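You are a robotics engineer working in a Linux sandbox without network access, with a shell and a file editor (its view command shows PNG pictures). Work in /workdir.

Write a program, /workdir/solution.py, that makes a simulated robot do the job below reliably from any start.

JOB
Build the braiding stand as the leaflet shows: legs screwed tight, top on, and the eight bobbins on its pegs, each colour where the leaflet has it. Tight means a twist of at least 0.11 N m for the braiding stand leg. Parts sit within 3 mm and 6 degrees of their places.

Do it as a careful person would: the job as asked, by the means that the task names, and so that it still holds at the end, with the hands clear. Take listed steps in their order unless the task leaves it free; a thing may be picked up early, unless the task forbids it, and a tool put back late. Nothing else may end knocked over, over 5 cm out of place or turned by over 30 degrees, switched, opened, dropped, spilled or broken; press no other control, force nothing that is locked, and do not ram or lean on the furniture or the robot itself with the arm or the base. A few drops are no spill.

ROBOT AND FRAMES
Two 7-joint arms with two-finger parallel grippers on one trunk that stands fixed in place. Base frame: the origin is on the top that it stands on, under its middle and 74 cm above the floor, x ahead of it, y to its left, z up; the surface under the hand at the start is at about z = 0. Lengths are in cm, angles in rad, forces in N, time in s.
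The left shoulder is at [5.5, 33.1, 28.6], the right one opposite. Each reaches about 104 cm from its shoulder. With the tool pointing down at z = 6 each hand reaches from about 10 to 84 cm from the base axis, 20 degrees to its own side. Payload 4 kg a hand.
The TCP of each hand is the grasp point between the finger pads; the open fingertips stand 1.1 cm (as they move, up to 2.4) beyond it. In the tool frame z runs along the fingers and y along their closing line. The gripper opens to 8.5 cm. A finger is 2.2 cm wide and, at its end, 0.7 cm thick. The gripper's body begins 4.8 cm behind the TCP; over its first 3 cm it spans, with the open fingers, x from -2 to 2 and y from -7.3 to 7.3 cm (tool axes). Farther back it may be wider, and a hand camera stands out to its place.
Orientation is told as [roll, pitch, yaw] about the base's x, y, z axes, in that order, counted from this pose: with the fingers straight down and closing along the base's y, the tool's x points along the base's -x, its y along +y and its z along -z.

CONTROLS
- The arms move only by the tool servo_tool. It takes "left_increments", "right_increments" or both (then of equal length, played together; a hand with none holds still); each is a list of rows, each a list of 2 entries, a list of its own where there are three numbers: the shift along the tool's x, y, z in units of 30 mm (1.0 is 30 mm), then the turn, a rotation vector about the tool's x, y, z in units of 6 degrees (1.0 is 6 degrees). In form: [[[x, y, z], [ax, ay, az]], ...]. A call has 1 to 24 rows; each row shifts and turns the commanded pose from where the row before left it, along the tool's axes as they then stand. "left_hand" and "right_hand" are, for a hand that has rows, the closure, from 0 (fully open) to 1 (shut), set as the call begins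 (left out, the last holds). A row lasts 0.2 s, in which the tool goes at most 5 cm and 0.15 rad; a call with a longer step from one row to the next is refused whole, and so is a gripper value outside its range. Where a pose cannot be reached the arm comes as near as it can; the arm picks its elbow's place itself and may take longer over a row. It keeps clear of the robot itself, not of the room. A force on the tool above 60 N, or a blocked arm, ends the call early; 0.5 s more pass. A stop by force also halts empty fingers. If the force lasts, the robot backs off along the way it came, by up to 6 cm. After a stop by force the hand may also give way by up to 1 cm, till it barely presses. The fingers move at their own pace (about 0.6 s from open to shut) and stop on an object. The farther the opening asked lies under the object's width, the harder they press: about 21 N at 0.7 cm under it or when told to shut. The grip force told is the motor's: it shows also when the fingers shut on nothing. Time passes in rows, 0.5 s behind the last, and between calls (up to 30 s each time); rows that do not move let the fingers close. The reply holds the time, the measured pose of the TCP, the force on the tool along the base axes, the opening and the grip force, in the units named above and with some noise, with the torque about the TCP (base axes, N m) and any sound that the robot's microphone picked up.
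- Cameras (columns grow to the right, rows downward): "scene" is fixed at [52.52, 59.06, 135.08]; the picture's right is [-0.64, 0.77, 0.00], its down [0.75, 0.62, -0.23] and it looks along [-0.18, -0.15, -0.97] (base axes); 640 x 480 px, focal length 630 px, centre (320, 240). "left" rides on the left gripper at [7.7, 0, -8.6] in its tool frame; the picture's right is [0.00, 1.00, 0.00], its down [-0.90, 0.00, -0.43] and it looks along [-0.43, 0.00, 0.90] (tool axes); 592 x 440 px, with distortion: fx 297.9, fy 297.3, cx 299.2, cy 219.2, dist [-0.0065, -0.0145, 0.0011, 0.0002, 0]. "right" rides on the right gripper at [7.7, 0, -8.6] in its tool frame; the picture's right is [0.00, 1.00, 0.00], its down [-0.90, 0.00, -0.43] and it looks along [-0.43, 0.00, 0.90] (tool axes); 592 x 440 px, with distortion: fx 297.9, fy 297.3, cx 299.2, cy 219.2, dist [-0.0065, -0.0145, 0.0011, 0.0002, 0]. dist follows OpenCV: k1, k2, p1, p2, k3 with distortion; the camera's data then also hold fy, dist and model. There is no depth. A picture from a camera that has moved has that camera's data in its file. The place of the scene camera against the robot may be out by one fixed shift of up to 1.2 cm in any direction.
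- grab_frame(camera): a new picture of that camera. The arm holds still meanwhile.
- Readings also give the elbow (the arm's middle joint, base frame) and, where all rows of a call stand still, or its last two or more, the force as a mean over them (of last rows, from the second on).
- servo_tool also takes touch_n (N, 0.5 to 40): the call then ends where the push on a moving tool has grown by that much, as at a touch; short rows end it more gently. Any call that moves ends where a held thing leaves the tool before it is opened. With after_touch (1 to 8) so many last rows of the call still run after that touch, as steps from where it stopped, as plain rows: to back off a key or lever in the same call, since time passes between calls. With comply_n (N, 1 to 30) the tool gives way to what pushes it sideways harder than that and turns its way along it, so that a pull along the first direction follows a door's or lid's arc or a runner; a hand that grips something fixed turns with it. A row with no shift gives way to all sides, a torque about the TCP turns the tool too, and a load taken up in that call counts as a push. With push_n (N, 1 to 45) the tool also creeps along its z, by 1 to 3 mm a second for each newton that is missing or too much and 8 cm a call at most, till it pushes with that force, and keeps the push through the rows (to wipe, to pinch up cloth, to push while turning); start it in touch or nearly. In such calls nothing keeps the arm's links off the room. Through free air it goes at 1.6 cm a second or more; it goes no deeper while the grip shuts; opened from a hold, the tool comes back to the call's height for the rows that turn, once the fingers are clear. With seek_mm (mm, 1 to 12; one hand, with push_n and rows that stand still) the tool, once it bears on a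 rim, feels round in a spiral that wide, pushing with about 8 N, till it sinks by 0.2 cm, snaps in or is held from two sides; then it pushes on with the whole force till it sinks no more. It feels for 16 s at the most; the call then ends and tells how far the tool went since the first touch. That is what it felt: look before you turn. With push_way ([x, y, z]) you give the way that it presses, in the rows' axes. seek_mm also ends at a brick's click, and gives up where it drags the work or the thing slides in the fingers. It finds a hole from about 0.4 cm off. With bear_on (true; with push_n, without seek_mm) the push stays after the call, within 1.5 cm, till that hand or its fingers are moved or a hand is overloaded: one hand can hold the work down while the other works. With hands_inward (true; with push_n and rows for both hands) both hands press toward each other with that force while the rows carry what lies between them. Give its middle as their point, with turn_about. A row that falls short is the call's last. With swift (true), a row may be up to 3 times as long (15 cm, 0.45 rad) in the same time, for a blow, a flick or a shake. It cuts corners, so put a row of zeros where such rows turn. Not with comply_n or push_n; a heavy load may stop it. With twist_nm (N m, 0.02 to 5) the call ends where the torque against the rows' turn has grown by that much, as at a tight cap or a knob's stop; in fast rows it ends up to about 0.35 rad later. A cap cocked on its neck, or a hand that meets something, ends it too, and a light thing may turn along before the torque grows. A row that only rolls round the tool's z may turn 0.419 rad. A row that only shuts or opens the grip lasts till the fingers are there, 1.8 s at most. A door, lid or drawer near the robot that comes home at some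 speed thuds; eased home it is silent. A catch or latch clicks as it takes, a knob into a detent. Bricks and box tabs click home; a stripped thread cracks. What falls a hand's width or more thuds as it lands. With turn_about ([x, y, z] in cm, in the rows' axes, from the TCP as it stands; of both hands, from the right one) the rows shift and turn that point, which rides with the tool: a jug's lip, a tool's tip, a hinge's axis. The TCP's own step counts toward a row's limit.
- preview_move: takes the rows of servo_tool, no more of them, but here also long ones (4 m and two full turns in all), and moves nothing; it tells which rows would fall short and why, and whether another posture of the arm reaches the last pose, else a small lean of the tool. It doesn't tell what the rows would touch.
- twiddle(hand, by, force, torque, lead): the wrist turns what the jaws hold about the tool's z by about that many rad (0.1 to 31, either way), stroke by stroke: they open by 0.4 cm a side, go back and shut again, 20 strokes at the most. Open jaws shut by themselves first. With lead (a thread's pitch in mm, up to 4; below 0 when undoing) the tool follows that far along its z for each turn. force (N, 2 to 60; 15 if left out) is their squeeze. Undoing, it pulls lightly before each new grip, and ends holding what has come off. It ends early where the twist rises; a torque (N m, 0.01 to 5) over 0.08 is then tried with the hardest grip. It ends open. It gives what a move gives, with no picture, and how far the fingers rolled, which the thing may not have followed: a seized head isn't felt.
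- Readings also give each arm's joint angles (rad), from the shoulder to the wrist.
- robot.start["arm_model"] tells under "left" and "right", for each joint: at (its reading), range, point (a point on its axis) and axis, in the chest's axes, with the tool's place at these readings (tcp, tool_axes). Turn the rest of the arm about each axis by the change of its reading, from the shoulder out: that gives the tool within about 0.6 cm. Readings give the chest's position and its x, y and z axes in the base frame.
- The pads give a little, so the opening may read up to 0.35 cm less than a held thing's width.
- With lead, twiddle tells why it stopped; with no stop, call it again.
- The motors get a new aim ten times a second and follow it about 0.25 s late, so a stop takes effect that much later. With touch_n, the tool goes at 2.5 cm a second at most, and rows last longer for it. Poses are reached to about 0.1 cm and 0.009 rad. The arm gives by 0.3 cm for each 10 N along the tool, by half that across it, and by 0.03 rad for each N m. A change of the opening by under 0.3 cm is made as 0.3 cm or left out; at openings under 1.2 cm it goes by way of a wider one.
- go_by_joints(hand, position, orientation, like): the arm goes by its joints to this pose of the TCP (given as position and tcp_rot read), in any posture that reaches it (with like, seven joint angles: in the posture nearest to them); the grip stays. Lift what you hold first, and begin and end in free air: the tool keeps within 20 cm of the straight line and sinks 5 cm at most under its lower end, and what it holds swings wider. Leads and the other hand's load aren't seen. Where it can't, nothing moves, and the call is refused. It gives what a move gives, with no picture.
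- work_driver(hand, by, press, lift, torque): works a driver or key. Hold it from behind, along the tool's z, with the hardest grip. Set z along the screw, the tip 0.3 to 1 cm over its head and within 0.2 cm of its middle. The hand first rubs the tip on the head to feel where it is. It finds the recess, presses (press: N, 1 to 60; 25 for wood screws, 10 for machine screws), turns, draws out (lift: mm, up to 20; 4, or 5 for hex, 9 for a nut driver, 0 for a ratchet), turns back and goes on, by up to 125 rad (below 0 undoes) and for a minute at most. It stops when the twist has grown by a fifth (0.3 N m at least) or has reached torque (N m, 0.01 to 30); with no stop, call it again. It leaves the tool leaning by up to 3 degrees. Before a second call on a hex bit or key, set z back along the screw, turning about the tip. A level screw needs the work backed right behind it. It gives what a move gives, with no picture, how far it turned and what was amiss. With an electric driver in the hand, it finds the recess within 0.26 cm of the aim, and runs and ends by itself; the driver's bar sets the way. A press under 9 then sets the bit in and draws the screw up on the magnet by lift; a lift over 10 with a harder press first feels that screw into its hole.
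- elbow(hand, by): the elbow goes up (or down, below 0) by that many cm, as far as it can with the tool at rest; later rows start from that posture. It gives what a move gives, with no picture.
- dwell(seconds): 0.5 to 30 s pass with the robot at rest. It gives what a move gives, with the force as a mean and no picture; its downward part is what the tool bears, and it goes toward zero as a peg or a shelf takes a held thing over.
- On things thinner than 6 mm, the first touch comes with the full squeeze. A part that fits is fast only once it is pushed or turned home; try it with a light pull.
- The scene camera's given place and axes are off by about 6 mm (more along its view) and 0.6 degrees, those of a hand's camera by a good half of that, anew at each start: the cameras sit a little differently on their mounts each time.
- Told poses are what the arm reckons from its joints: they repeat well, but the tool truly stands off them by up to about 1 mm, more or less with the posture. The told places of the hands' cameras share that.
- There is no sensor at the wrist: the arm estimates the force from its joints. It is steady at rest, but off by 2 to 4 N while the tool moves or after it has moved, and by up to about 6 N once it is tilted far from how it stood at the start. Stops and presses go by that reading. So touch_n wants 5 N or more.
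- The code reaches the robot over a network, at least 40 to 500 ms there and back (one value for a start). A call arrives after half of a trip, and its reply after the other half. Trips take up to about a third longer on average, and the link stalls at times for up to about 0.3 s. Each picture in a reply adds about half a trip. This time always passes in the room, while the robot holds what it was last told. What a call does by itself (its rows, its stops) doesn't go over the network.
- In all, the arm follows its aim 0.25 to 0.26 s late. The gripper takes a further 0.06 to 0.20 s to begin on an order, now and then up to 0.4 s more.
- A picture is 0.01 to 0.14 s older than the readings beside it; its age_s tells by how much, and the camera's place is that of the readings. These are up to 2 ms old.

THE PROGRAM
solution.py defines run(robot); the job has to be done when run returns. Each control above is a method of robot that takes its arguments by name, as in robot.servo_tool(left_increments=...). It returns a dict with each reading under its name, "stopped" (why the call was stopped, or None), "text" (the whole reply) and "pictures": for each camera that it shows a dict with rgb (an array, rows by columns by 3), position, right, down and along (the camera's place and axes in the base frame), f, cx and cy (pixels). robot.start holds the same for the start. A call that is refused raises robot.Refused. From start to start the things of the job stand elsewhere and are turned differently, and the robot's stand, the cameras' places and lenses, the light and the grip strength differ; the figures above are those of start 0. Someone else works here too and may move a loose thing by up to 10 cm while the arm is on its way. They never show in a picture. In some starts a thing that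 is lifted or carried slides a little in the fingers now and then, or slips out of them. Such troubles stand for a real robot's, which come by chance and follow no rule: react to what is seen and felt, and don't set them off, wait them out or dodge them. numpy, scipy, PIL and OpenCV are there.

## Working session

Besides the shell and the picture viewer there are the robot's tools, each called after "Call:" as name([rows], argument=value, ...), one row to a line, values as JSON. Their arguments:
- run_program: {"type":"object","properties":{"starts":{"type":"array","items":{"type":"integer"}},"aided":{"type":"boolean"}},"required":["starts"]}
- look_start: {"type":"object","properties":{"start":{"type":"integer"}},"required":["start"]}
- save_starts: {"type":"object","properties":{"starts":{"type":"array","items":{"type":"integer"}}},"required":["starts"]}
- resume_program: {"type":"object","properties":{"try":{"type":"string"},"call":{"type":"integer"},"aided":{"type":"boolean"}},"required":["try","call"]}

Start 0 reads:
t: 0.0
left_position: [6.22, 67.66, 33.97]
left_tcp_rot: [0.0, 0.0, 0.002]
left_contact_force: [0.0, 0.0, 0.0]
left_torque: [0.0, 0.0, 0.0]
left_opening: 8.51
left_gripper_force: 0.0
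left_joint angles: [-1.47, 0.086, 0.11, 1.663, -0.01, 1.393, -1.562]
left_elbow: [5.79, 36.72, 70.49]
right_position: [37.61, 0.67, 33.44]
right_tcp_rot: [0.0, 0.0, 0.0]
right_contact_force: [0.0, 0.0, 0.0]
right_torque: [0.0, 0.0, 0.0]
right_opening: 8.51
right_gripper_force: 0.1
right_joint angles: [0.833, 0.363, 0.026, 1.321, -0.009, 1.459, 2.335]
right_elbow: [16.51, -22.31, 67.9]
chest position: [-0.0, 0.01, 28.59]
chest axes: [[1.0, -0.0002, 0.0], [0.0002, 1.0, 0.0], [0.0, 0.0, 1.0]]
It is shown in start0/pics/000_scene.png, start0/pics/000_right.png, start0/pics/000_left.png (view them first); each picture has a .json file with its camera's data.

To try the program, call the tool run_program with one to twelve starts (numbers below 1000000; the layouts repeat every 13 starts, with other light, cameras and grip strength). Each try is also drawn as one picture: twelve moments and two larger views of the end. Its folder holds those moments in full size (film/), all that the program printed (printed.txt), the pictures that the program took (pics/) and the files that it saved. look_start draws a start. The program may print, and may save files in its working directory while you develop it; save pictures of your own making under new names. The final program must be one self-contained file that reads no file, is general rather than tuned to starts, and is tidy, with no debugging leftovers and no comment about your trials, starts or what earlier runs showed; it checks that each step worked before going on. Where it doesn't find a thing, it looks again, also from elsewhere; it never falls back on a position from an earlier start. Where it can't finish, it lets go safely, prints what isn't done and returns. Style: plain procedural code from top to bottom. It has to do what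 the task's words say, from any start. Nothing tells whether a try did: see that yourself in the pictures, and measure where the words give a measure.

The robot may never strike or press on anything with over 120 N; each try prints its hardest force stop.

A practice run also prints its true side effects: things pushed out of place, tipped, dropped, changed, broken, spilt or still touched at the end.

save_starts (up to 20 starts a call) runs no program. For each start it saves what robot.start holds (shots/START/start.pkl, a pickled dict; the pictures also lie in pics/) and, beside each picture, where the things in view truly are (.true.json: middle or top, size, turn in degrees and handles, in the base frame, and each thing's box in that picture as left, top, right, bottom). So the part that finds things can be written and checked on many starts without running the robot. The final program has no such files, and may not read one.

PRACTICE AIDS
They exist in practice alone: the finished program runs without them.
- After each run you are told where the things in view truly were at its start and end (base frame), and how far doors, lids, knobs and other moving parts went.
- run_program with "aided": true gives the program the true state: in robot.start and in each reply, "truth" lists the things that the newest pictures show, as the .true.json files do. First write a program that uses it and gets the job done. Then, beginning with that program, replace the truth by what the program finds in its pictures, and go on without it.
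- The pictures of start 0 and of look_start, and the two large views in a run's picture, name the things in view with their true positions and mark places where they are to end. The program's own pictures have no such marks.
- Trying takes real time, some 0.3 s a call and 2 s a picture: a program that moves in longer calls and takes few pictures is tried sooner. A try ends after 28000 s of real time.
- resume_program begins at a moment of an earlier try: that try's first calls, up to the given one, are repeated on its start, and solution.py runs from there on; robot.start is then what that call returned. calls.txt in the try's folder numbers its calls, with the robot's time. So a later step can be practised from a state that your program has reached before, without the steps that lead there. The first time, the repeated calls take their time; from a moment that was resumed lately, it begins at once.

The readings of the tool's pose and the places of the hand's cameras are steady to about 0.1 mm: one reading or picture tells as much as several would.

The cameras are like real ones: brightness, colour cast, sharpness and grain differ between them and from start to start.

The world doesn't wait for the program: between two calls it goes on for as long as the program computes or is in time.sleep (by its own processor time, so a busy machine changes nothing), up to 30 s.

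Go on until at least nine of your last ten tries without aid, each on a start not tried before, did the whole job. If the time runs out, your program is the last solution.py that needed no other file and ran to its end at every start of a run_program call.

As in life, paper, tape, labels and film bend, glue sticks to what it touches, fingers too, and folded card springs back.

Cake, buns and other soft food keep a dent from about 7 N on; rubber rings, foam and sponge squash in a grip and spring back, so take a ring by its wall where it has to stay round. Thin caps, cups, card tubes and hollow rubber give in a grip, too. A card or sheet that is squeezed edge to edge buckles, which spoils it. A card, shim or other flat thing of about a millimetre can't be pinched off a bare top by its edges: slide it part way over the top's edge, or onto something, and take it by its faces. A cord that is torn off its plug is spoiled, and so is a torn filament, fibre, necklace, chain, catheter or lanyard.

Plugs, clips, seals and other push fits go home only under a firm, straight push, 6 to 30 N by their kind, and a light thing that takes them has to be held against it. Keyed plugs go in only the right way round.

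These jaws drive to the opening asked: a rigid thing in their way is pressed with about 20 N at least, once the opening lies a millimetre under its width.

```bash
cd /workdir; ls -laR . | head -50; cat start0/pics/*.json; nproc; free -g; python3 -V; pip list 2>/dev/null | head -60
```

```text
.:
total 16
drwxr-xr-x  4 agent agent 4096 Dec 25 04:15 .
drwxr-xr-x 22 root  root  4096 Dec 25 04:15 ..
drwxr-xr-x  2 agent agent 4096 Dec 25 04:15 pics
drwxr-xr-x  3 agent agent 4096 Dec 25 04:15 start0

./pics:
total 8
drwxr-xr-x 2 agent agent 4096 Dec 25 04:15 .
drwxr-xr-x 4 agent agent 4096 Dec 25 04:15 ..

./start0:
total 12
drwxr-xr-x 3 agent agent 4096 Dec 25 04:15 .
drwxr-xr-x 4 agent agent 4096 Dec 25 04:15 ..
drwxr-xr-x 2 agent agent 4096 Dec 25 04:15 pics

./start0/pics:
total 1060
drwxr-xr-x 2 agent agent   4096 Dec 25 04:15 .
drwxr-xr-x 3 agent agent   4096 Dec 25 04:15 ..
-rw-r--r-- 1 agent agent    272 Jan  1  1970 000_left.json
-rw-r--r-- 1 agent agent 329792 Jan  1  1970 000_left.png
-rw-r--r-- 1 agent agent    272 Jan  1  1970 000_right.json
-rw-r--r-- 1 agent agent 309483 Jan  1  1970 000_right.png
-rw-r--r-- 1 agent agent    196 Jan  1  1970 000_scene.json
-rw-r--r-- 1 agent agent 421025 Jan  1  1970 000_scene.png
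{"position": [-1.46, 67.61, 42.49], "right": [-0.0005, 1.0, -0.0002], "down": [0.9028, 0.0006, 0.4299], "along": [0.4299, 0.0001, -0.9028], "f": 297.9, "cx": 299.2, "cy": 219.2, "fy": 297.3, "dist": [-0.0065, -0.0145, 0.0011, 0.0002, 0], "model": "radial", "age_s": 0.029}{"position": [29.95, 0.58, 41.97], "right": [0.0012, 1.0, -0.0014], "down": [0.9031, -0.0005, 0.4293], "along": [0.4293, -0.0018, -0.9031], "f": 297.9, "cx": 299.2, "cy": 219.2, "fy": 297.3, "dist": [-0.0065, -0.0145, 0.0011, 0.0002, 0], "model": "radial", "age_s": 0.043}{"position": [52.52, 59.06, 135.08], "right": [-0.6401, 0.7683, 0.0], "down": [0.7476, 0.6229, -0.2306], "along": [-0.1772, -0.1476, -0.9731], "f": 630.3, "cx": 320.0, "cy": 240.0, "age_s": 0.027}2
               total        used        free      shared  buff/cache   available
Mem:               3           0           3           0           0           3
Swap:              0           0           0
Python 3.13.15
```

View /workdir/start0/pics/000_scene.png

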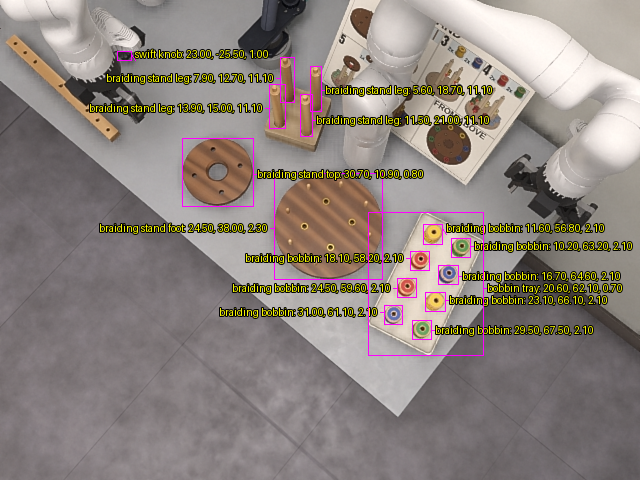

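View /workdir/start0/pics/000_right.png

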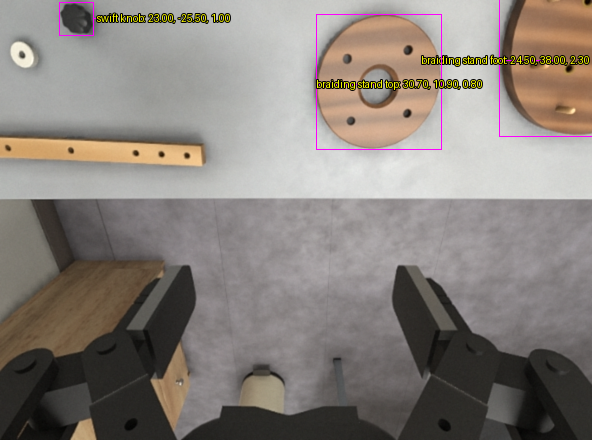

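View /workdir/start0/pics/000_left.png

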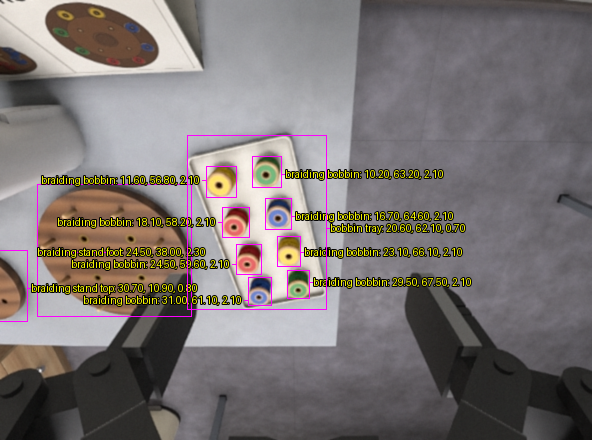

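Call:
save_starts(starts=[0,1,2,3,4,5,6,7,8,9,10,11,12])

```text
shots/0: start.pkl, pics/000_scene.true.json, pics/000_right.true.json, pics/000_left.true.json
shots/1: start.pkl, pics/000_scene.true.json, pics/000_right.true.json, pics/000_left.true.json
shots/2: start.pkl, pics/000_scene.true.json, pics/000_right.true.json, pics/000_left.true.json
shots/3: start.pkl, pics/000_scene.true.json, pics/000_right.true.json, pics/000_left.true.json
shots/4: start.pkl, pics/000_scene.true.json, pics/000_right.true.json, pics/000_left.true.json
shots/5: start.pkl, pics/000_scene.true.json, pics/000_right.true.json, pics/000_left.true.json
shots/6: start.pkl, pics/000_scene.true.json, pics/000_right.true.json, pics/000_left.true.json
shots/7: start.pkl, pics/000_scene.true.json, pics/000_right.true.json, pics/000_left.true.json
shots/8: start.pkl, pics/000_scene.true.json, pics/000_right.true.json, pics/000_left.true.json
shots/9: start.pkl, pics/000_scene.true.json, pics/000_right.true.json, pics/000_left.true.json
shots/10: start.pkl, pics/000_scene.true.json, pics/000_right.true.json, pics/000_left.true.json
shots/11: start.pkl, pics/000_scene.true.json, pics/000_right.true.json, pics/000_left.true.json
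shots/12: start.pkl, pics/000_scene.true.json, pics/000_right.true.json, pics/000_left.true.json
```

```bash
cd /workdir; python3 -c "
import numpy, scipy, cv2, PIL; print(numpy.__version__, scipy.__version__, cv2.__version__, PIL.__version__)
try:
    import matplotlib; print('mpl')
except Exception as e: print(e)
"; ls -R shots | head -40
```

```text
2.3.5 1.16.1 4.12.0 12.3.0
No module named 'matplotlib'
shots:
0
1
10
11
12
2
3
4
5
6
7
8
9

shots/0:
pics
start.pkl

shots/0/pics:
000_left.json
000_left.png
000_left.true.json
000_right.json
000_right.png
000_right.true.json
000_scene.json
000_scene.png
000_scene.true.json

shots/1:
pics
start.pkl

shots/1/pics:
000_left.json
000_left.png
000_left.true.json
000_right.json
000_right.png
```

```bash
cd /workdir; cat shots/0/pics/000_scene.true.json | python3 -m json.tool --compact; python3 -c "
import pickle, numpy as np
s=pickle.load(open('shots/0/start.pkl','rb'))
def show(d,ind=0):
    for k,v in d.items():
        if isinstance(v,dict):
            print(' '*ind,k); show(v,ind+2)
        elif isinstance(v,np.ndarray): print(' '*ind,k,v.shape if v.size>20 else v)
        else: print(' '*ind,k,repr(v))
show(s)
"
mkdir -p v; python3 -c "
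from PIL import Image
for g in range(4):
    im=Image.new('RGB',(1280,960))
    for i in range(4):
        s=g*4+i
        if s>12: break
        im.paste(Image.open(f'shots/{s}/pics/000_scene.png'),((i%2)*640,(i//2)*480))
    im.save(f'v/scenes{g}.png')
"
```

```text
{"time_s":0.0,"things":[{"name":"braiding stand foot","centre":[24.5,38.0,2.3],"size":[23.6,23.6,4.6],"yaw":90.0,"tilt":0,"foot_top_z":[0.0,4.6],"box":[274,173,382,279]},{"name":"braiding stand top","centre":[30.7,10.9,0.8],"size":[15.6,15.6,1.6],"yaw":98.0,"tilt":0,"foot_top_z":[0.0,1.6],"box":[182,138,253,206]},{"name":"braiding bobbin","centre":[16.7,64.6,2.1],"size":[3.6,3.6,3.4],"yaw":102.0,"tilt":0,"foot_top_z":[0.4,3.8],"box":[438,265,458,284]},{"name":"braiding bobbin","centre":[31.0,61.1,2.1],"size":[3.6,3.6,3.4],"yaw":142.0,"tilt":0,"foot_top_z":[0.4,3.8],"box":[384,305,402,324]},{"name":"braiding bobbin","centre":[23.1,66.1,2.1],"size":[3.6,3.6,3.4],"yaw":-178.0,"tilt":0,"foot_top_z":[0.4,3.8],"box":[425,292,445,311]},{"name":"braiding bobbin","centre":[11.6,56.8,2.1],"size":[3.6,3.6,3.4],"yaw":-138.0,"tilt":0,"foot_top_z":[0.4,3.8],"box":[423,224,442,244]},{"name":"braiding bobbin","centre":[29.5,67.5,2.1],"size":[3.6,3.6,3.4],"yaw":-98.0,"tilt":0,"foot_top_z":[0.4,3.8],"box":[412,320,431,339]},{"name":"braiding bobbin","centre":[10.2,63.2,2.1],"size":[3.6,3.6,3.4],"yaw":-58.0,"tilt":0,"foot_top_z":[0.4,3.8],"box":[451,238,470,257]},{"name":"braiding bobbin","centre":[18.1,58.2,2.1],"size":[3.6,3.6,3.4],"yaw":-18.0,"tilt":0,"foot_top_z":[0.4,3.8],"box":[410,251,429,270]},{"name":"braiding bobbin","centre":[24.5,59.6,2.1],"size":[3.6,3.6,3.4],"yaw":22.0,"tilt":0,"foot_top_z":[0.4,3.8],"box":[397,278,416,297]},{"name":"braiding stand leg","centre":[13.9,15.0,11.1],"size":[2.2,2.2,20.7],"yaw":111.0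,"tilt":0,"foot_top_z":[0.8,21.5],"box":[269,84,285,128]},{"name":"braiding stand leg","centre":[7.9,12.7,11.1],"size":[2.2,2.2,20.7],"yaw":111.0,"tilt":0,"foot_top_z":[0.8,21.5],"box":[280,57,294,102]},{"name":"braiding stand leg","centre":[11.5,21.0,11.1],"size":[2.2,2.2,20.7],"yaw":111.0,"tilt":0,"foot_top_z":[0.8,21.5],"box":[300,94,312,136]},{"name":"braiding stand leg","centre":[5.6,18.7,11.1],"size":[2.2,2.2,20.7],"yaw":111.0,"tilt":0,"foot_top_z":[0.8,21.5],"box":[310,66,321,111]},{"name":"bobbin tray","centre":[20.6,62.1,0.7],"size":[15.0,28.0,1.4],"yaw":102.0,"tilt":0,"foot_top_z":[0.0,1.4],"box":[368,212,483,355]},{"name":"swift knob","centre":[23.0,-25.5,1.0],"size":[3.2,3.2,2.0],"yaw":90.0,"tilt":0,"foot_top_z":[0.0,2.0],"box":[117,51,131,60]}]}
 stopped None
 text 't: 0.0\nleft_position: [6.22, 67.66, 33.97]\nleft_tcp_rot: [0.0, 0.0, 0.002]\nleft_contact_force: [0.0, 0.0, 0.0]\nleft_torque: [0.0, 0.0, 0.0]\nleft_opening: 8.51\nleft_gripper_force: 0.0\nleft_joint angles: [-1.47, 0.086, 0.11, 1.663, -0.01, 1.393, -1.562]\nleft_elbow: [5.79, 36.72, 70.49]\nright_position: [37.61, 0.67, 33.44]\nright_tcp_rot: [0.0, 0.0, 0.0]\nright_contact_force: [0.0, 0.0, 0.0]\nright_torque: [0.0, 0.0, 0.0]\nright_opening: 8.51\nright_gripper_force: 0.1\nright_joint angles: [0.833, 0.363, 0.026, 1.321, -0.009, 1.459, 2.335]\nright_elbow: [16.51, -22.31, 67.9]\nchest position: [-0.0, 0.01, 28.59]\nchest axes: [[1.0, -0.0002, 0.0], [0.0002, 1.0, 0.0], [0.0, 0.0, 1.0]]'
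 t 0.0
 left_position [6.22, 67.66, 33.97]
 left_tcp_rot [0.0, 0.0, 0.002]
 left_contact_force [0.0, 0.0, 0.0]
 left_torque [0.0, 0.0, 0.0]
 left_opening 8.51
 left_gripper_force 0.0
 left_joint angles [-1.47, 0.086, 0.11, 1.663, -0.01, 1.393, -1.562]
 left_elbow [5.79, 36.72, 70.49]
 right_position [37.61, 0.67, 33.44]
 right_tcp_rot [0.0, 0.0, 0.0]
 right_contact_force [0.0, 0.0, 0.0]
 right_torque [0.0, 0.0, 0.0]
 right_opening 8.51
 right_gripper_force 0.1
 right_joint angles [0.833, 0.363, 0.026, 1.321, -0.009, 1.459, 2.335]
 right_elbow [16.51, -22.31, 67.9]
 chest position [-0.0, 0.01, 28.59]
 chest axes [[1.0, -0.0002, 0.0], [0.0002, 1.0, 0.0], [0.0, 0.0, 1.0]]
 pictures
   scene
     position [ 52.52  59.06 135.08]
     right [-0.6401  0.7683  0.    ]
     down [ 0.7476  0.6229 -0.2306]
     along [-0.1772 -0.1476 -0.9731]
     f 630.3
     cx 320.0
     cy 240.0
     age_s 0.027
     rgb (480, 640, 3)
   right
     position [29.95  0.58 41.97]
     right [ 0.0012  1.     -0.0014]
     down [ 9.031e-01 -5.000e-04  4.293e-01]
     along [ 0.4293 -0.0018 -0.9031]
     f 297.9
     cx 299.2
     cy 219.2
     fy 297.3
     dist [-0.0065 -0.0145  0.0011  0.0002  0.    ]
     model 'radial'
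     age_s 0.043
     rgb (440, 592, 3)
   left
     position [-1.46 67.61 42.49]
     right [-5.e-04  1.e+00 -2.e-04]
     down [9.028e-01 6.000e-04 4.299e-01]
     along [ 4.299e-01  1.000e-04 -9.028e-01]
     f 297.9
     cx 299.2
     cy 219.2
     fy 297.3
     dist [-0.0065 -0.0145  0.0011  0.0002  0.    ]
     model 'radial'
     age_s 0.029
     rgb (440, 592, 3)
 arm_model
   left
     at [-1.46992, 0.0857, 0.10996, 1.66417, -0.01012, 1.3919, -1.56172]
     range [[-3.05433, 3.05433], [-2.19911, 2.19911], [-3.05433, 3.05433], [0.03491, 2.53073], [-3.05433, 3.05433], [-2.04204, 2.04204], [-3.05433, 3.05433]]
     point [[6.0, 33.0, -12.83], [5.47, 33.05, 0.0], [5.01, 34.91, 20.96], [5.83, 36.71, 41.92], [6.26, 57.22, 38.21], [6.17, 67.65, 36.33], [6.2, 67.65, 19.59]]
     axis [[0.0, 0.0, -1.0], [-0.9949, 0.1008, 0.0], [0.0086, 0.0851, 0.9963], [-0.9999, -0.0086, 0.0094], [-0.0101, 0.9841, -0.1775], [-0.9999, -0.0104, -0.0006], [0.0006, 0.0004, -1.0]]
     slides [False, False, False, False, False, False, False]
     tcp [6.2, 67.66, 5.38]
     tool_axes [[-1.0, -0.0012, -0.0006], [-0.0012, 1.0, 0.0004], [0.0006, 0.0004, -1.0]]
   right
     at [0.83182, 0.3632, 0.0267, 1.32069, -0.00942, 1.4584, 2.3356]
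     range [[-3.05433, 3.05433], [-2.19911, 2.19911], [-3.05433, 3.05433], [0.03491, 2.53073], [-3.05433, 3.05433], [-2.04204, 2.04204], [-3.05433, 3.05433]]
     point [[6.0, -33.0, -12.83], [6.4, -33.36, 0.0], [11.9, -28.27, 19.67], [16.48, -22.3, 39.33], [30.36, -6.92, 36.98], [37.63, 0.68, 35.78], [37.62, 0.69, 19.04]]
     axis [[0.0, 0.0, 1.0], [-0.7392, 0.6735, 0.0], [-0.2393, -0.2626, -0.9348], [-0.7221, 0.6917, -0.0095], [-0.6881, -0.7168, 0.1126], [-0.7214, 0.6925, -0.0001], [0.0003, 0.0005, 1.0]]
     slides [False, False, False, False, False, False, False]
     tcp [37.61, 0.68, 4.83]
     tool_axes [[-1.0, 0.0002, 0.0003], [0.0002, 1.0, -0.0005], [-0.0003, -0.0005, -1.0]]
```

View /workdir/v/scenes0.png

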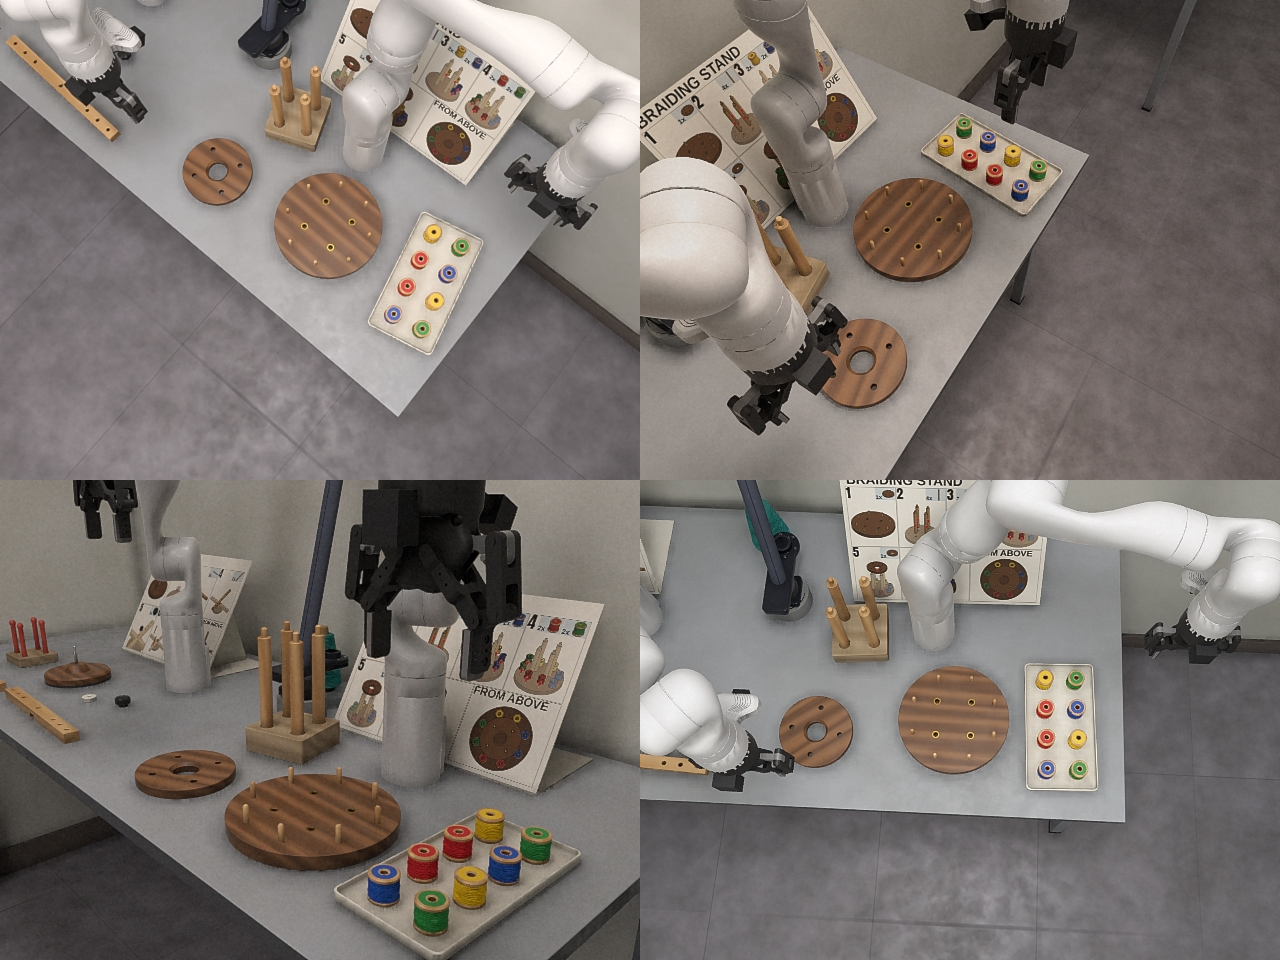

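View /workdir/v/scenes1.png

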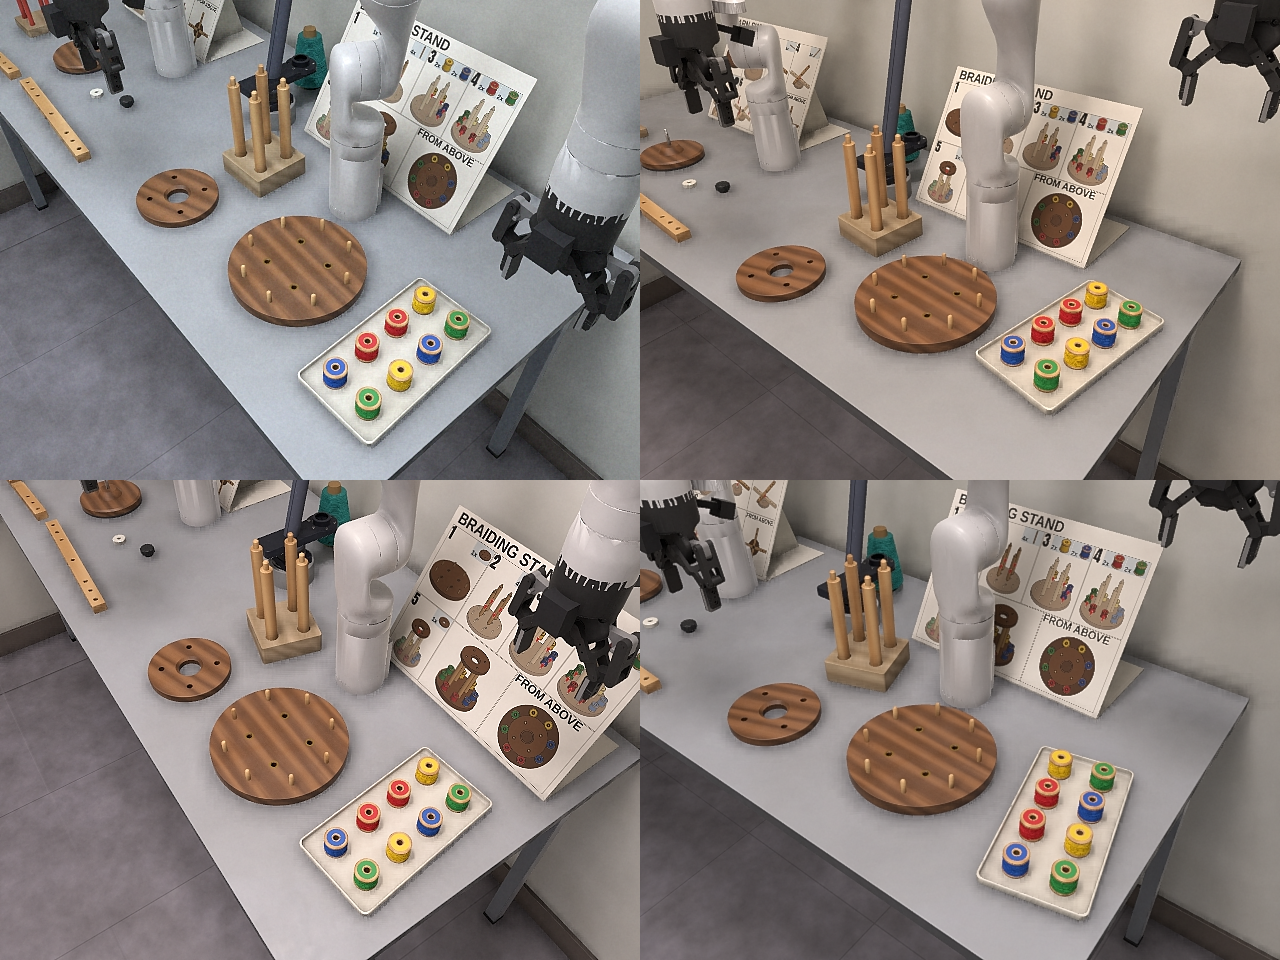

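View /workdir/v/scenes2.png

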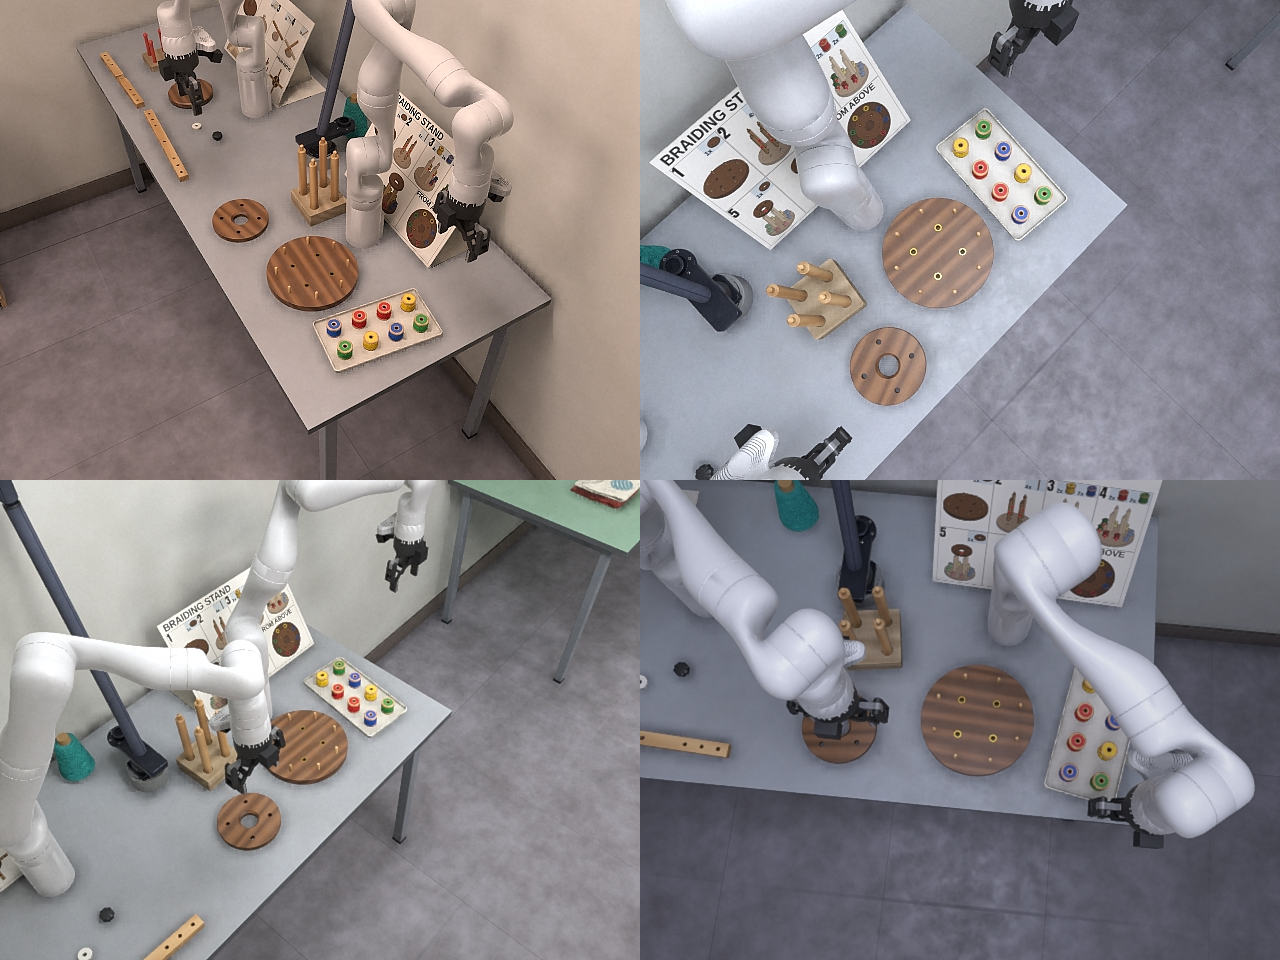

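```bash
cd /workdir; python3 -c "
import json,pickle,glob
for s in range(13):
    st=pickle.load(open(f'shots/{s}/start.pkl','rb'))
    th={}
    for c in ['scene','left','right']:
        for t in json.load(open(f'shots/{s}/pics/000_{c}.true.json'))['things']:
            th[(t['name'],tuple(t['centre']))]=t
    print('== start',s,'L',st['left_position'],st['left_tcp_rot'],'R',st['right_position'],st['right_tcp_rot'],'chest',st['chest position'], 'Lbase',st['arm_model']['left']['point'][0],'cam',st['pictures']['scene']['position'],st['pictures']['scene']['f'])
    for n in ['braiding stand foot','braiding stand top','bobbin tray','braiding stand leg']:
        print('  ',n,[(t['centre'],t['yaw'],t['size']) if n!='braiding stand leg' else (t['centre'],t['yaw']) for k,t in th.items() if k[0]==n])
    print('   others',[(k) for k in th if 'braid' not in k[0] and 'tray' not in k[0]])
"
```

```text
== start 0 L [6.22, 67.66, 33.97] [0.0, 0.0, 0.002] R [37.61, 0.67, 33.44] [0.0, 0.0, 0.0] chest [-0.0, 0.01, 28.59] Lbase [6.0, 33.0, -12.83] cam [ 52.52  59.06 135.08] 630.3
   braiding stand foot [([24.5, 38.0, 2.3], 90.0, [23.6, 23.6, 4.6])]
   braiding stand top [([30.7, 10.9, 0.8], 98.0, [15.6, 15.6, 1.6])]
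   bobbin tray [([20.6, 62.1, 0.7], 102.0, [15.0, 28.0, 1.4])]
   braiding stand leg [([13.9, 15.0, 11.1], 111.0), ([7.9, 12.7, 11.1], 111.0), ([11.5, 21.0, 11.1], 111.0), ([5.6, 18.7, 11.1], 111.0)]
   others [('swift knob', (23.0, -25.5, 1.0))]
== start 1 L [39.93, 48.28, 35.04] [0.0, -0.002, -0.002] R [37.67, 0.15, 28.9] [0.0, 0.0, 0.0] chest [0.01, -0.01, 28.57] Lbase [6.0, 33.0, -12.83] cam [63.   -6.55 88.88] 524.5
   braiding stand foot [([24.5, 38.0, 2.3], 90.0, [23.6, 23.6, 4.6])]
   braiding stand top [([32.3, 10.6, 0.8], 106.0, [15.6, 15.6, 1.6])]
   bobbin tray [([29.2, 61.1, 0.7], 83.0, [15.0, 28.0, 1.4])]
   braiding stand leg [([15.7, 12.0, 11.1], 102.0), ([14.3, 18.3, 11.1], 102.0), ([8.1, 16.9, 11.1], 102.0)]
   others [('stand leg rack', (11.9, 14.5, 2.2)), ('swift knob', (23.0, -25.5, 1.0))]
== start 2 L [41.77, 62.6, 31.16] [0.0, 0.0, -0.002] R [37.58, 1.89, 37.15] [0.0, 0.0, 0.0] chest [0.02, -0.01, 28.59] Lbase [6.0, 33.0, -12.83] cam [80.86 94.69 43.34] 659.4
   braiding stand foot [([28.1, 34.4, 2.3], 91.0, [23.6, 23.6, 4.6])]
   braiding stand top [([32.5, 9.5, 0.8], 116.0, [15.6, 15.6, 1.6])]
   bobbin tray [([24.3, 56.2, 0.7], 89.0, [15.0, 28.0, 1.4])]
   braiding stand leg [([15.8, 9.1, 11.1], 104.0), ([9.6, 7.5, 11.1], 104.0), ([14.2, 15.3, 11.1], 104.0), ([8.0, 13.7, 11.1], 104.0)]
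   others [('stand leg rack', (11.9, 11.4, 2.2))]
== start 3 L [20.65, 78.1, 29.5] [0.0, 0.0, 0.0] R [45.3, 7.91, 33.59] [0.0, 0.0, 0.0] chest [0.01, -0.01, 28.58] Lbase [6.0, 33.0, -12.83] cam [ 65.06  43.04 136.33] 659.4
   braiding stand foot [([26.5, 38.5, 2.3], 91.0, [23.6, 23.6, 4.6])]
   braiding stand top [([30.4, 9.3, 0.8], 128.0, [15.6, 15.6, 1.6])]
   bobbin tray [([26.7, 61.3, 0.7], 92.0, [15.0, 28.0, 1.4])]
   braiding stand leg [([11.4, 14.1, 11.1], 95.0), ([5.0, 13.6, 11.1], 95.0), ([10.9, 20.5, 11.1], 95.0), ([4.5, 20.0, 11.1], 95.0)]
   others []
== start 4 L [20.79, 78.15, 27.88] [0.0, 0.0, 0.0] R [37.15, 6.13, 27.69] [0.002, 0.0, -0.002] chest [0.01, 0.0, 28.58] Lbase [6.0, 33.0, -12.83] cam [65.21 93.23 76.68] 595.0
   braiding stand foot [([24.6, 39.4, 2.3], 90.0, [23.6, 23.6, 4.6])]
   braiding stand top [([30.8, 10.3, 0.8], 111.0, [15.6, 15.6, 1.6])]
   bobbin tray [([23.7, 62.4, 0.7], 93.0, [15.0, 28.0, 1.4])]
   braiding stand leg [([16.2, 10.9, 11.1], 92.0), ([9.8, 10.7, 11.1], 92.0), ([16.0, 17.3, 11.1], 92.0), ([9.6, 17.1, 11.1], 92.0)]
   others [('stand leg rack', (12.9, 14.0, 2.2))]
== start 5 L [6.21, 67.67, 37.74] [0.0, 0.0, 0.001] R [37.58, 1.66, 30.36] [0.0, 0.0, 0.0] chest [-0.0, -0.02, 28.57] Lbase [6.0, 33.0, -12.83] cam [80.06 85.87 61.44] 575.4
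   braiding stand foot [([24.1, 33.2, 2.3], 89.0, [23.6, 23.6, 4.6])]
   braiding stand top [([34.4, 7.4, 0.8], 109.0, [15.6, 15.6, 1.6])]
   bobbin tray [([16.5, 56.8, 0.7], 81.0, [15.0, 28.0, 1.4])]
   braiding stand leg [([16.2, 7.7, 11.1], 84.0), ([9.9, 8.4, 11.1], 84.0), ([16.9, 14.1, 11.1], 84.0), ([10.5, 14.7, 11.1], 84.0)]
   others [('stand leg rack', (13.4, 11.2, 2.2))]
== start 6 L [6.18, 67.64, 32.55] [0.0, 0.0, 0.0] R [37.52, 1.93, 36.66] [0.0, 0.0, 0.0] chest [0.0, 0.0, 28.58] Lbase [6.0, 33.0, -12.83] cam [54.9  90.48 80.11] 583.6
   braiding stand foot [([27.2, 38.4, 2.3], 93.0, [23.6, 23.6, 4.6])]
   braiding stand top [([31.8, 13.6, 0.8], 109.0, [15.6, 15.6, 1.6])]
   bobbin tray [([20.2, 61.7, 0.7], 96.0, [15.0, 28.0, 1.4])]
   braiding stand leg [([14.4, 12.0, 11.1], 75.0), ([8.2, 13.6, 11.1], 75.0), ([16.0, 18.1, 11.1], 75.0), ([9.9, 19.8, 11.1], 75.0)]
   others []
== start 7 L [6.18, 67.66, 37.53] [0.0, 0.002, 0.0] R [37.06, 6.54, 25.02] [0.0, 0.0, -0.002] chest [0.0, 0.02, 28.57] Lbase [6.0, 33.0, -12.83] cam [79.89 84.81 68.43] 619.9
   braiding stand foot [([24.5, 38.0, 2.3], 90.0, [23.6, 23.6, 4.6])]
   braiding stand top [([31.1, 10.7, 0.8], 112.0, [15.6, 15.6, 1.6])]
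   bobbin tray [([23.2, 62.4, 0.7], 103.0, [15.0, 28.0, 1.4])]
   braiding stand leg [([15.1, 11.9, 11.1], 108.0), ([9.0, 9.9, 11.1], 108.0), ([13.1, 18.0, 11.1], 108.0), ([7.0, 16.0, 11.1], 108.0)]
   others [('stand leg rack', (11.0, 14.0, 2.2))]
== start 8 L [6.5, 67.98, 31.32] [0.0, 0.0, 0.0] R [37.55, 1.98, 37.01] [0.0, 0.0, 0.0] chest [0.01, -0.0, 28.58] Lbase [6.0, 33.0, -12.83] cam [ 74.99 134.11 132.91] 659.4
   braiding stand foot [([24.5, 38.0, 2.3], 90.0, [23.6, 23.6, 4.6])]
   braiding stand top [([32.4, 11.3, 0.8], 104.0, [15.6, 15.6, 1.6])]
   bobbin tray [([19.6, 60.9, 0.7], 82.0, [15.0, 28.0, 1.4])]
   braiding stand leg [([13.7, 13.8, 11.1], 89.0), ([7.3, 14.0, 11.1], 89.0), ([13.8, 20.2, 11.1], 89.0), ([7.4, 20.4, 11.1], 89.0)]
   others []
== start 9 L [16.87, 66.3, 37.0] [0.002, 0.0, 0.0] R [37.55, 1.33, 27.63] [0.002, 0.0, 0.0] chest [-0.01, 0.01, 28.56] Lbase [6.0, 33.0, -12.83] cam [ 39.1   30.66 102.5 ] 478.6
   braiding stand foot [([24.5, 38.0, 2.3], 90.0, [23.6, 23.6, 4.6])]
   braiding stand top [([33.9, 14.2, 0.8], 113.0, [15.6, 15.6, 1.6])]
   bobbin tray [([21.8, 60.2, 0.7], 85.0, [15.0, 28.0, 1.4])]
   braiding stand leg [([17.8, 11.0, 11.1], 82.0), ([11.5, 11.9, 11.1], 82.0), ([18.7, 17.4, 11.1], 82.0), ([12.3, 18.2, 11.1], 82.0)]
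   others [('stand leg rack', (15.1, 14.6, 2.2))]
== start 10 L [20.7, 78.1, 27.46] [0.0, 0.0, 0.0] R [37.12, 6.01, 29.02] [0.0, 0.002, 0.0] chest [-0.0, 0.0, 28.58] Lbase [6.0, 33.0, -12.83] cam [ 99.78 -43.2  140.04] 659.4
   braiding stand foot [([24.1, 32.8, 2.3], 90.0, [23.6, 23.6, 4.6])]
   braiding stand top [([29.5, 7.3, 0.8], 100.0, [15.6, 15.6, 1.6])]
   bobbin tray [([22.6, 55.8, 0.7], 83.0, [15.0, 28.0, 1.4])]
   braiding stand leg [([12.7, 9.7, 11.1], 93.0), ([6.3, 9.3, 11.1], 93.0), ([12.4, 16.1, 11.1], 93.0), ([6.0, 15.7, 11.1], 93.0)]
   others [('stand leg rack', (9.3, 12.7, 2.2))]
== start 11 L [47.8, 52.9, 33.31] [0.0, 0.0, 0.002] R [36.97, 7.01, 35.1] [0.002, -0.002, 0.0] chest [0.02, -0.01, 28.58] Lbase [6.0, 33.0, -12.83] cam [ 59.08  26.74 136.69] 659.4
   braiding stand foot [([27.9, 28.1, 2.3], 89.0, [23.6, 23.6, 4.6])]
   braiding stand top [([32.0, -0.5, 0.8], 98.0, [15.6, 15.6, 1.6])]
   bobbin tray [([28.2, 52.8, 0.7], 79.0, [15.0, 28.0, 1.4])]
   braiding stand leg [([16.4, 1.7, 11.1], 98.0), ([10.1, 0.7, 11.1], 98.0), ([15.5, 8.0, 11.1], 98.0), ([9.2, 7.1, 11.1], 98.0)]
   others [('stand leg rack', (12.8, 4.4, 2.2))]
== start 12 L [6.22, 67.66, 37.52] [0.0, 0.0, 0.0] R [37.33, 4.96, 32.54] [0.002, 0.0, -0.002] chest [0.01, 0.02, 28.57] Lbase [6.0, 33.0, -12.83] cam [ 91.72 178.95 157.63] 659.4
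   braiding stand foot [([24.5, 38.0, 2.3], 90.0, [23.6, 23.6, 4.6])]
   braiding stand top [([31.4, 12.6, 0.8], 108.0, [15.6, 15.6, 1.6])]
   bobbin tray [([17.9, 59.0, 0.7], 90.0, [15.0, 28.0, 1.4])]
   braiding stand leg [([12.6, 10.8, 11.1], 74.0), ([6.4, 12.5, 11.1], 74.0), ([14.3, 16.9, 11.1], 74.0), ([8.2, 18.7, 11.1], 74.0)]
   others [('stand leg rack', (10.4, 14.7, 2.2))]
```

```bash
cd /workdir; python3 -c "
from PIL import Image
im=Image.new('RGB',(1500,1000))
im.paste(Image.open('shots/6/pics/000_scene.png').crop((380,10,640,330)).resize((780,960),Image.LANCZOS),(0,0))
im.paste(Image.open('shots/2/pics/000_scene.png').crop((430,100,610,320)).resize((720,880),Image.LANCZOS),(780,0))
im.save('v/a.png')
"
```

```text
(no output)
```

View /workdir/v/a.png

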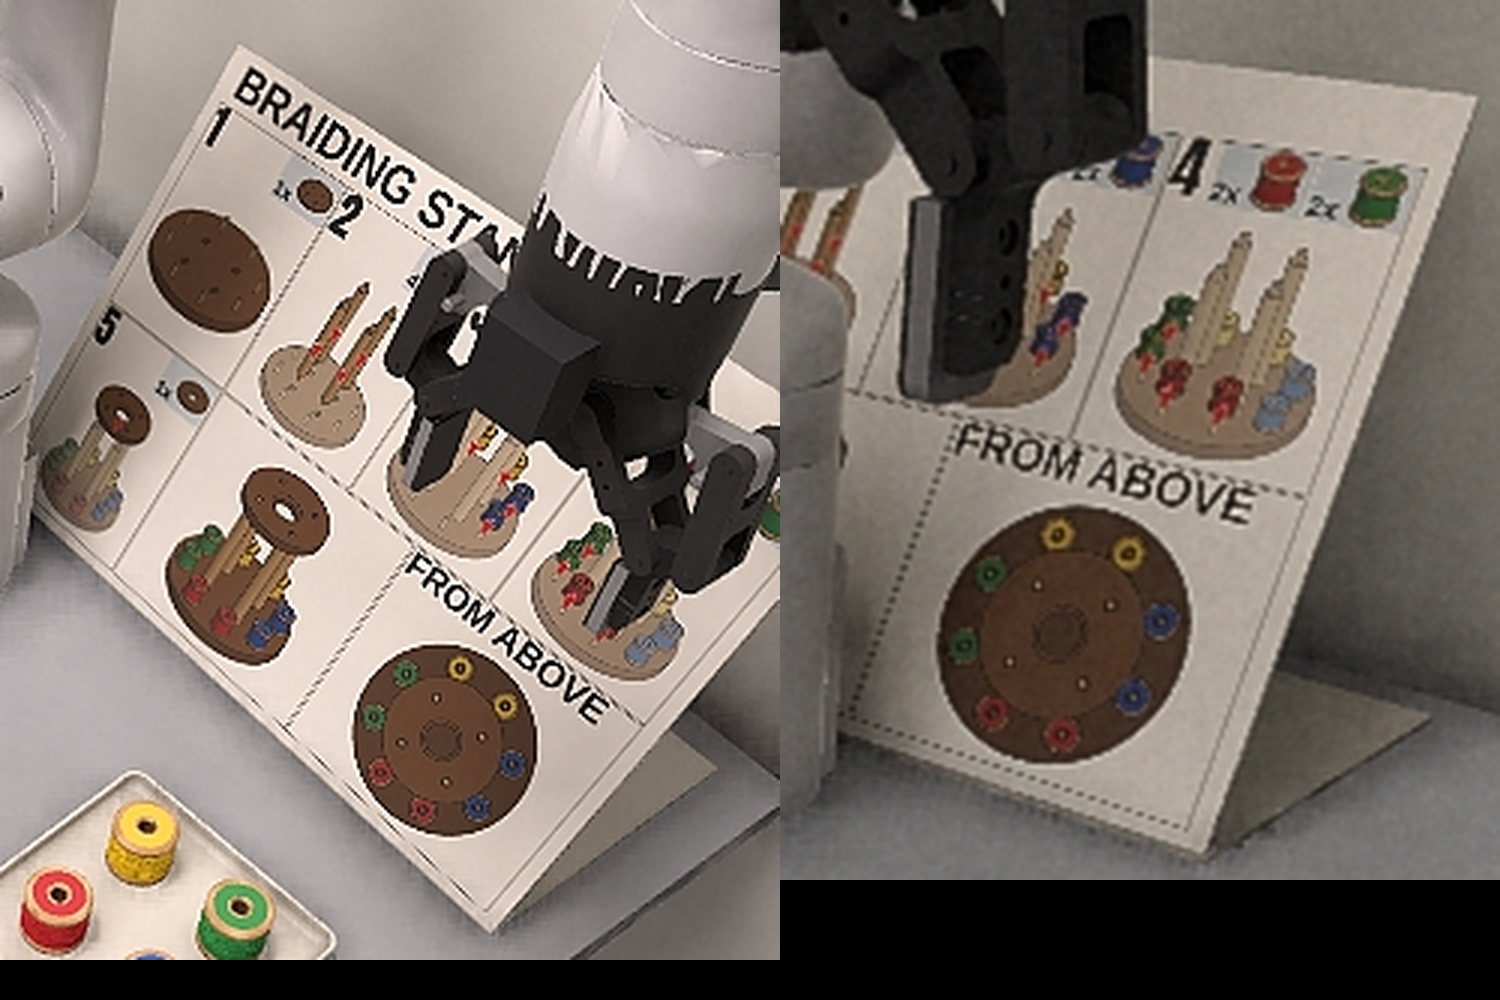

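Call:
look_start(start=7)

```text
t: 0.0
left_position: [6.18, 67.66, 37.53]
left_tcp_rot: [0.0, 0.002, 0.0]
left_contact_force: [0.0, 0.0, 0.0]
left_torque: [0.0, 0.0, 0.0]
left_opening: 8.53
left_gripper_force: 0.1
left_joint angles: [-1.497, 0.077, 0.079, 1.559, -0.005, 1.506, -1.566]
left_elbow: [5.7, 36.29, 70.48]
right_position: [37.06, 6.54, 25.02]
right_tcp_rot: [0.0, 0.0, -0.002]
right_contact_force: [0.0, 0.0, 0.0]
right_torque: [0.0, 0.0, 0.0]
right_opening: 8.53
right_gripper_force: 0.0
right_joint angles: [0.913, 0.503, 0.019, 1.374, -0.01, 1.265, 2.246]
right_elbow: [18.79, -17.31, 65.38]
chest position: [0.0, 0.02, 28.57]
chest axes: [[1.0, -0.0002, 0.0], [0.0002, 1.0, 0.0], [0.0, 0.0, 1.0]]
pictures: runs/002_start7/pics/000_scene.png, runs/002_start7/pics/000_right.png, runs/002_start7/pics/000_left.png
```

View /workdir/runs/002_start7/pics/000_scene.png

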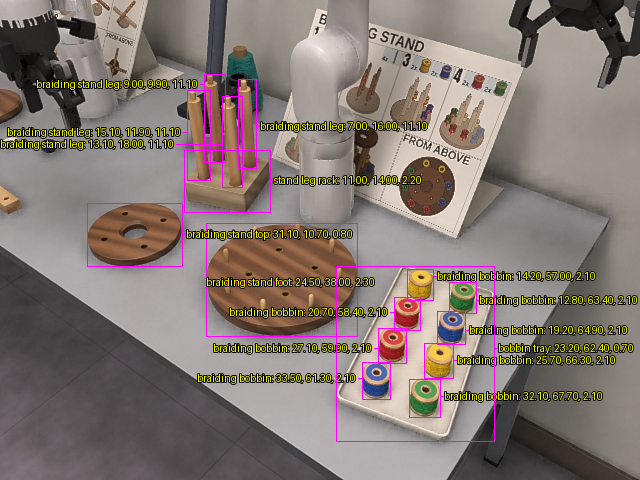

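```bash
cd /workdir; python3 -c "
from PIL import Image
import json, numpy as np, cv2, pickle
tiles=[]
for s in range(13):
    st=pickle.load(open(f'shots/{s}/start.pkl','rb')); c=st['pictures']['scene']
    # crop around leaflet's from-above panel (approx 3d place)
    t=[t for t in json.load(open(f'shots/{s}/pics/000_scene.true.json'))['things'] if 'foot' in t['name']][0]['centre']
    P=np.array([-7,47,8.])
    d=P-c['position']; u=c['f']*d@c['right']/(d@c['along'])+c['cx']; v=c['f']*d@c['down']/(d@c['along'])+c['cy']
    r=c['f']*19/(d@c['along'])
    tiles.append(Image.fromarray(c['rgb']).crop((int(u-r),int(v-r),int(u+r),int(v+r))).resize((380,380),Image.LANCZOS))
im=Image.new('RGB',(380*5,380*3))
for i,t in enumerate(tiles): im.paste(t,((i%5)*380,(i//5)*380))
im.save('v/a.png')
"
```

```text
(no output)
```

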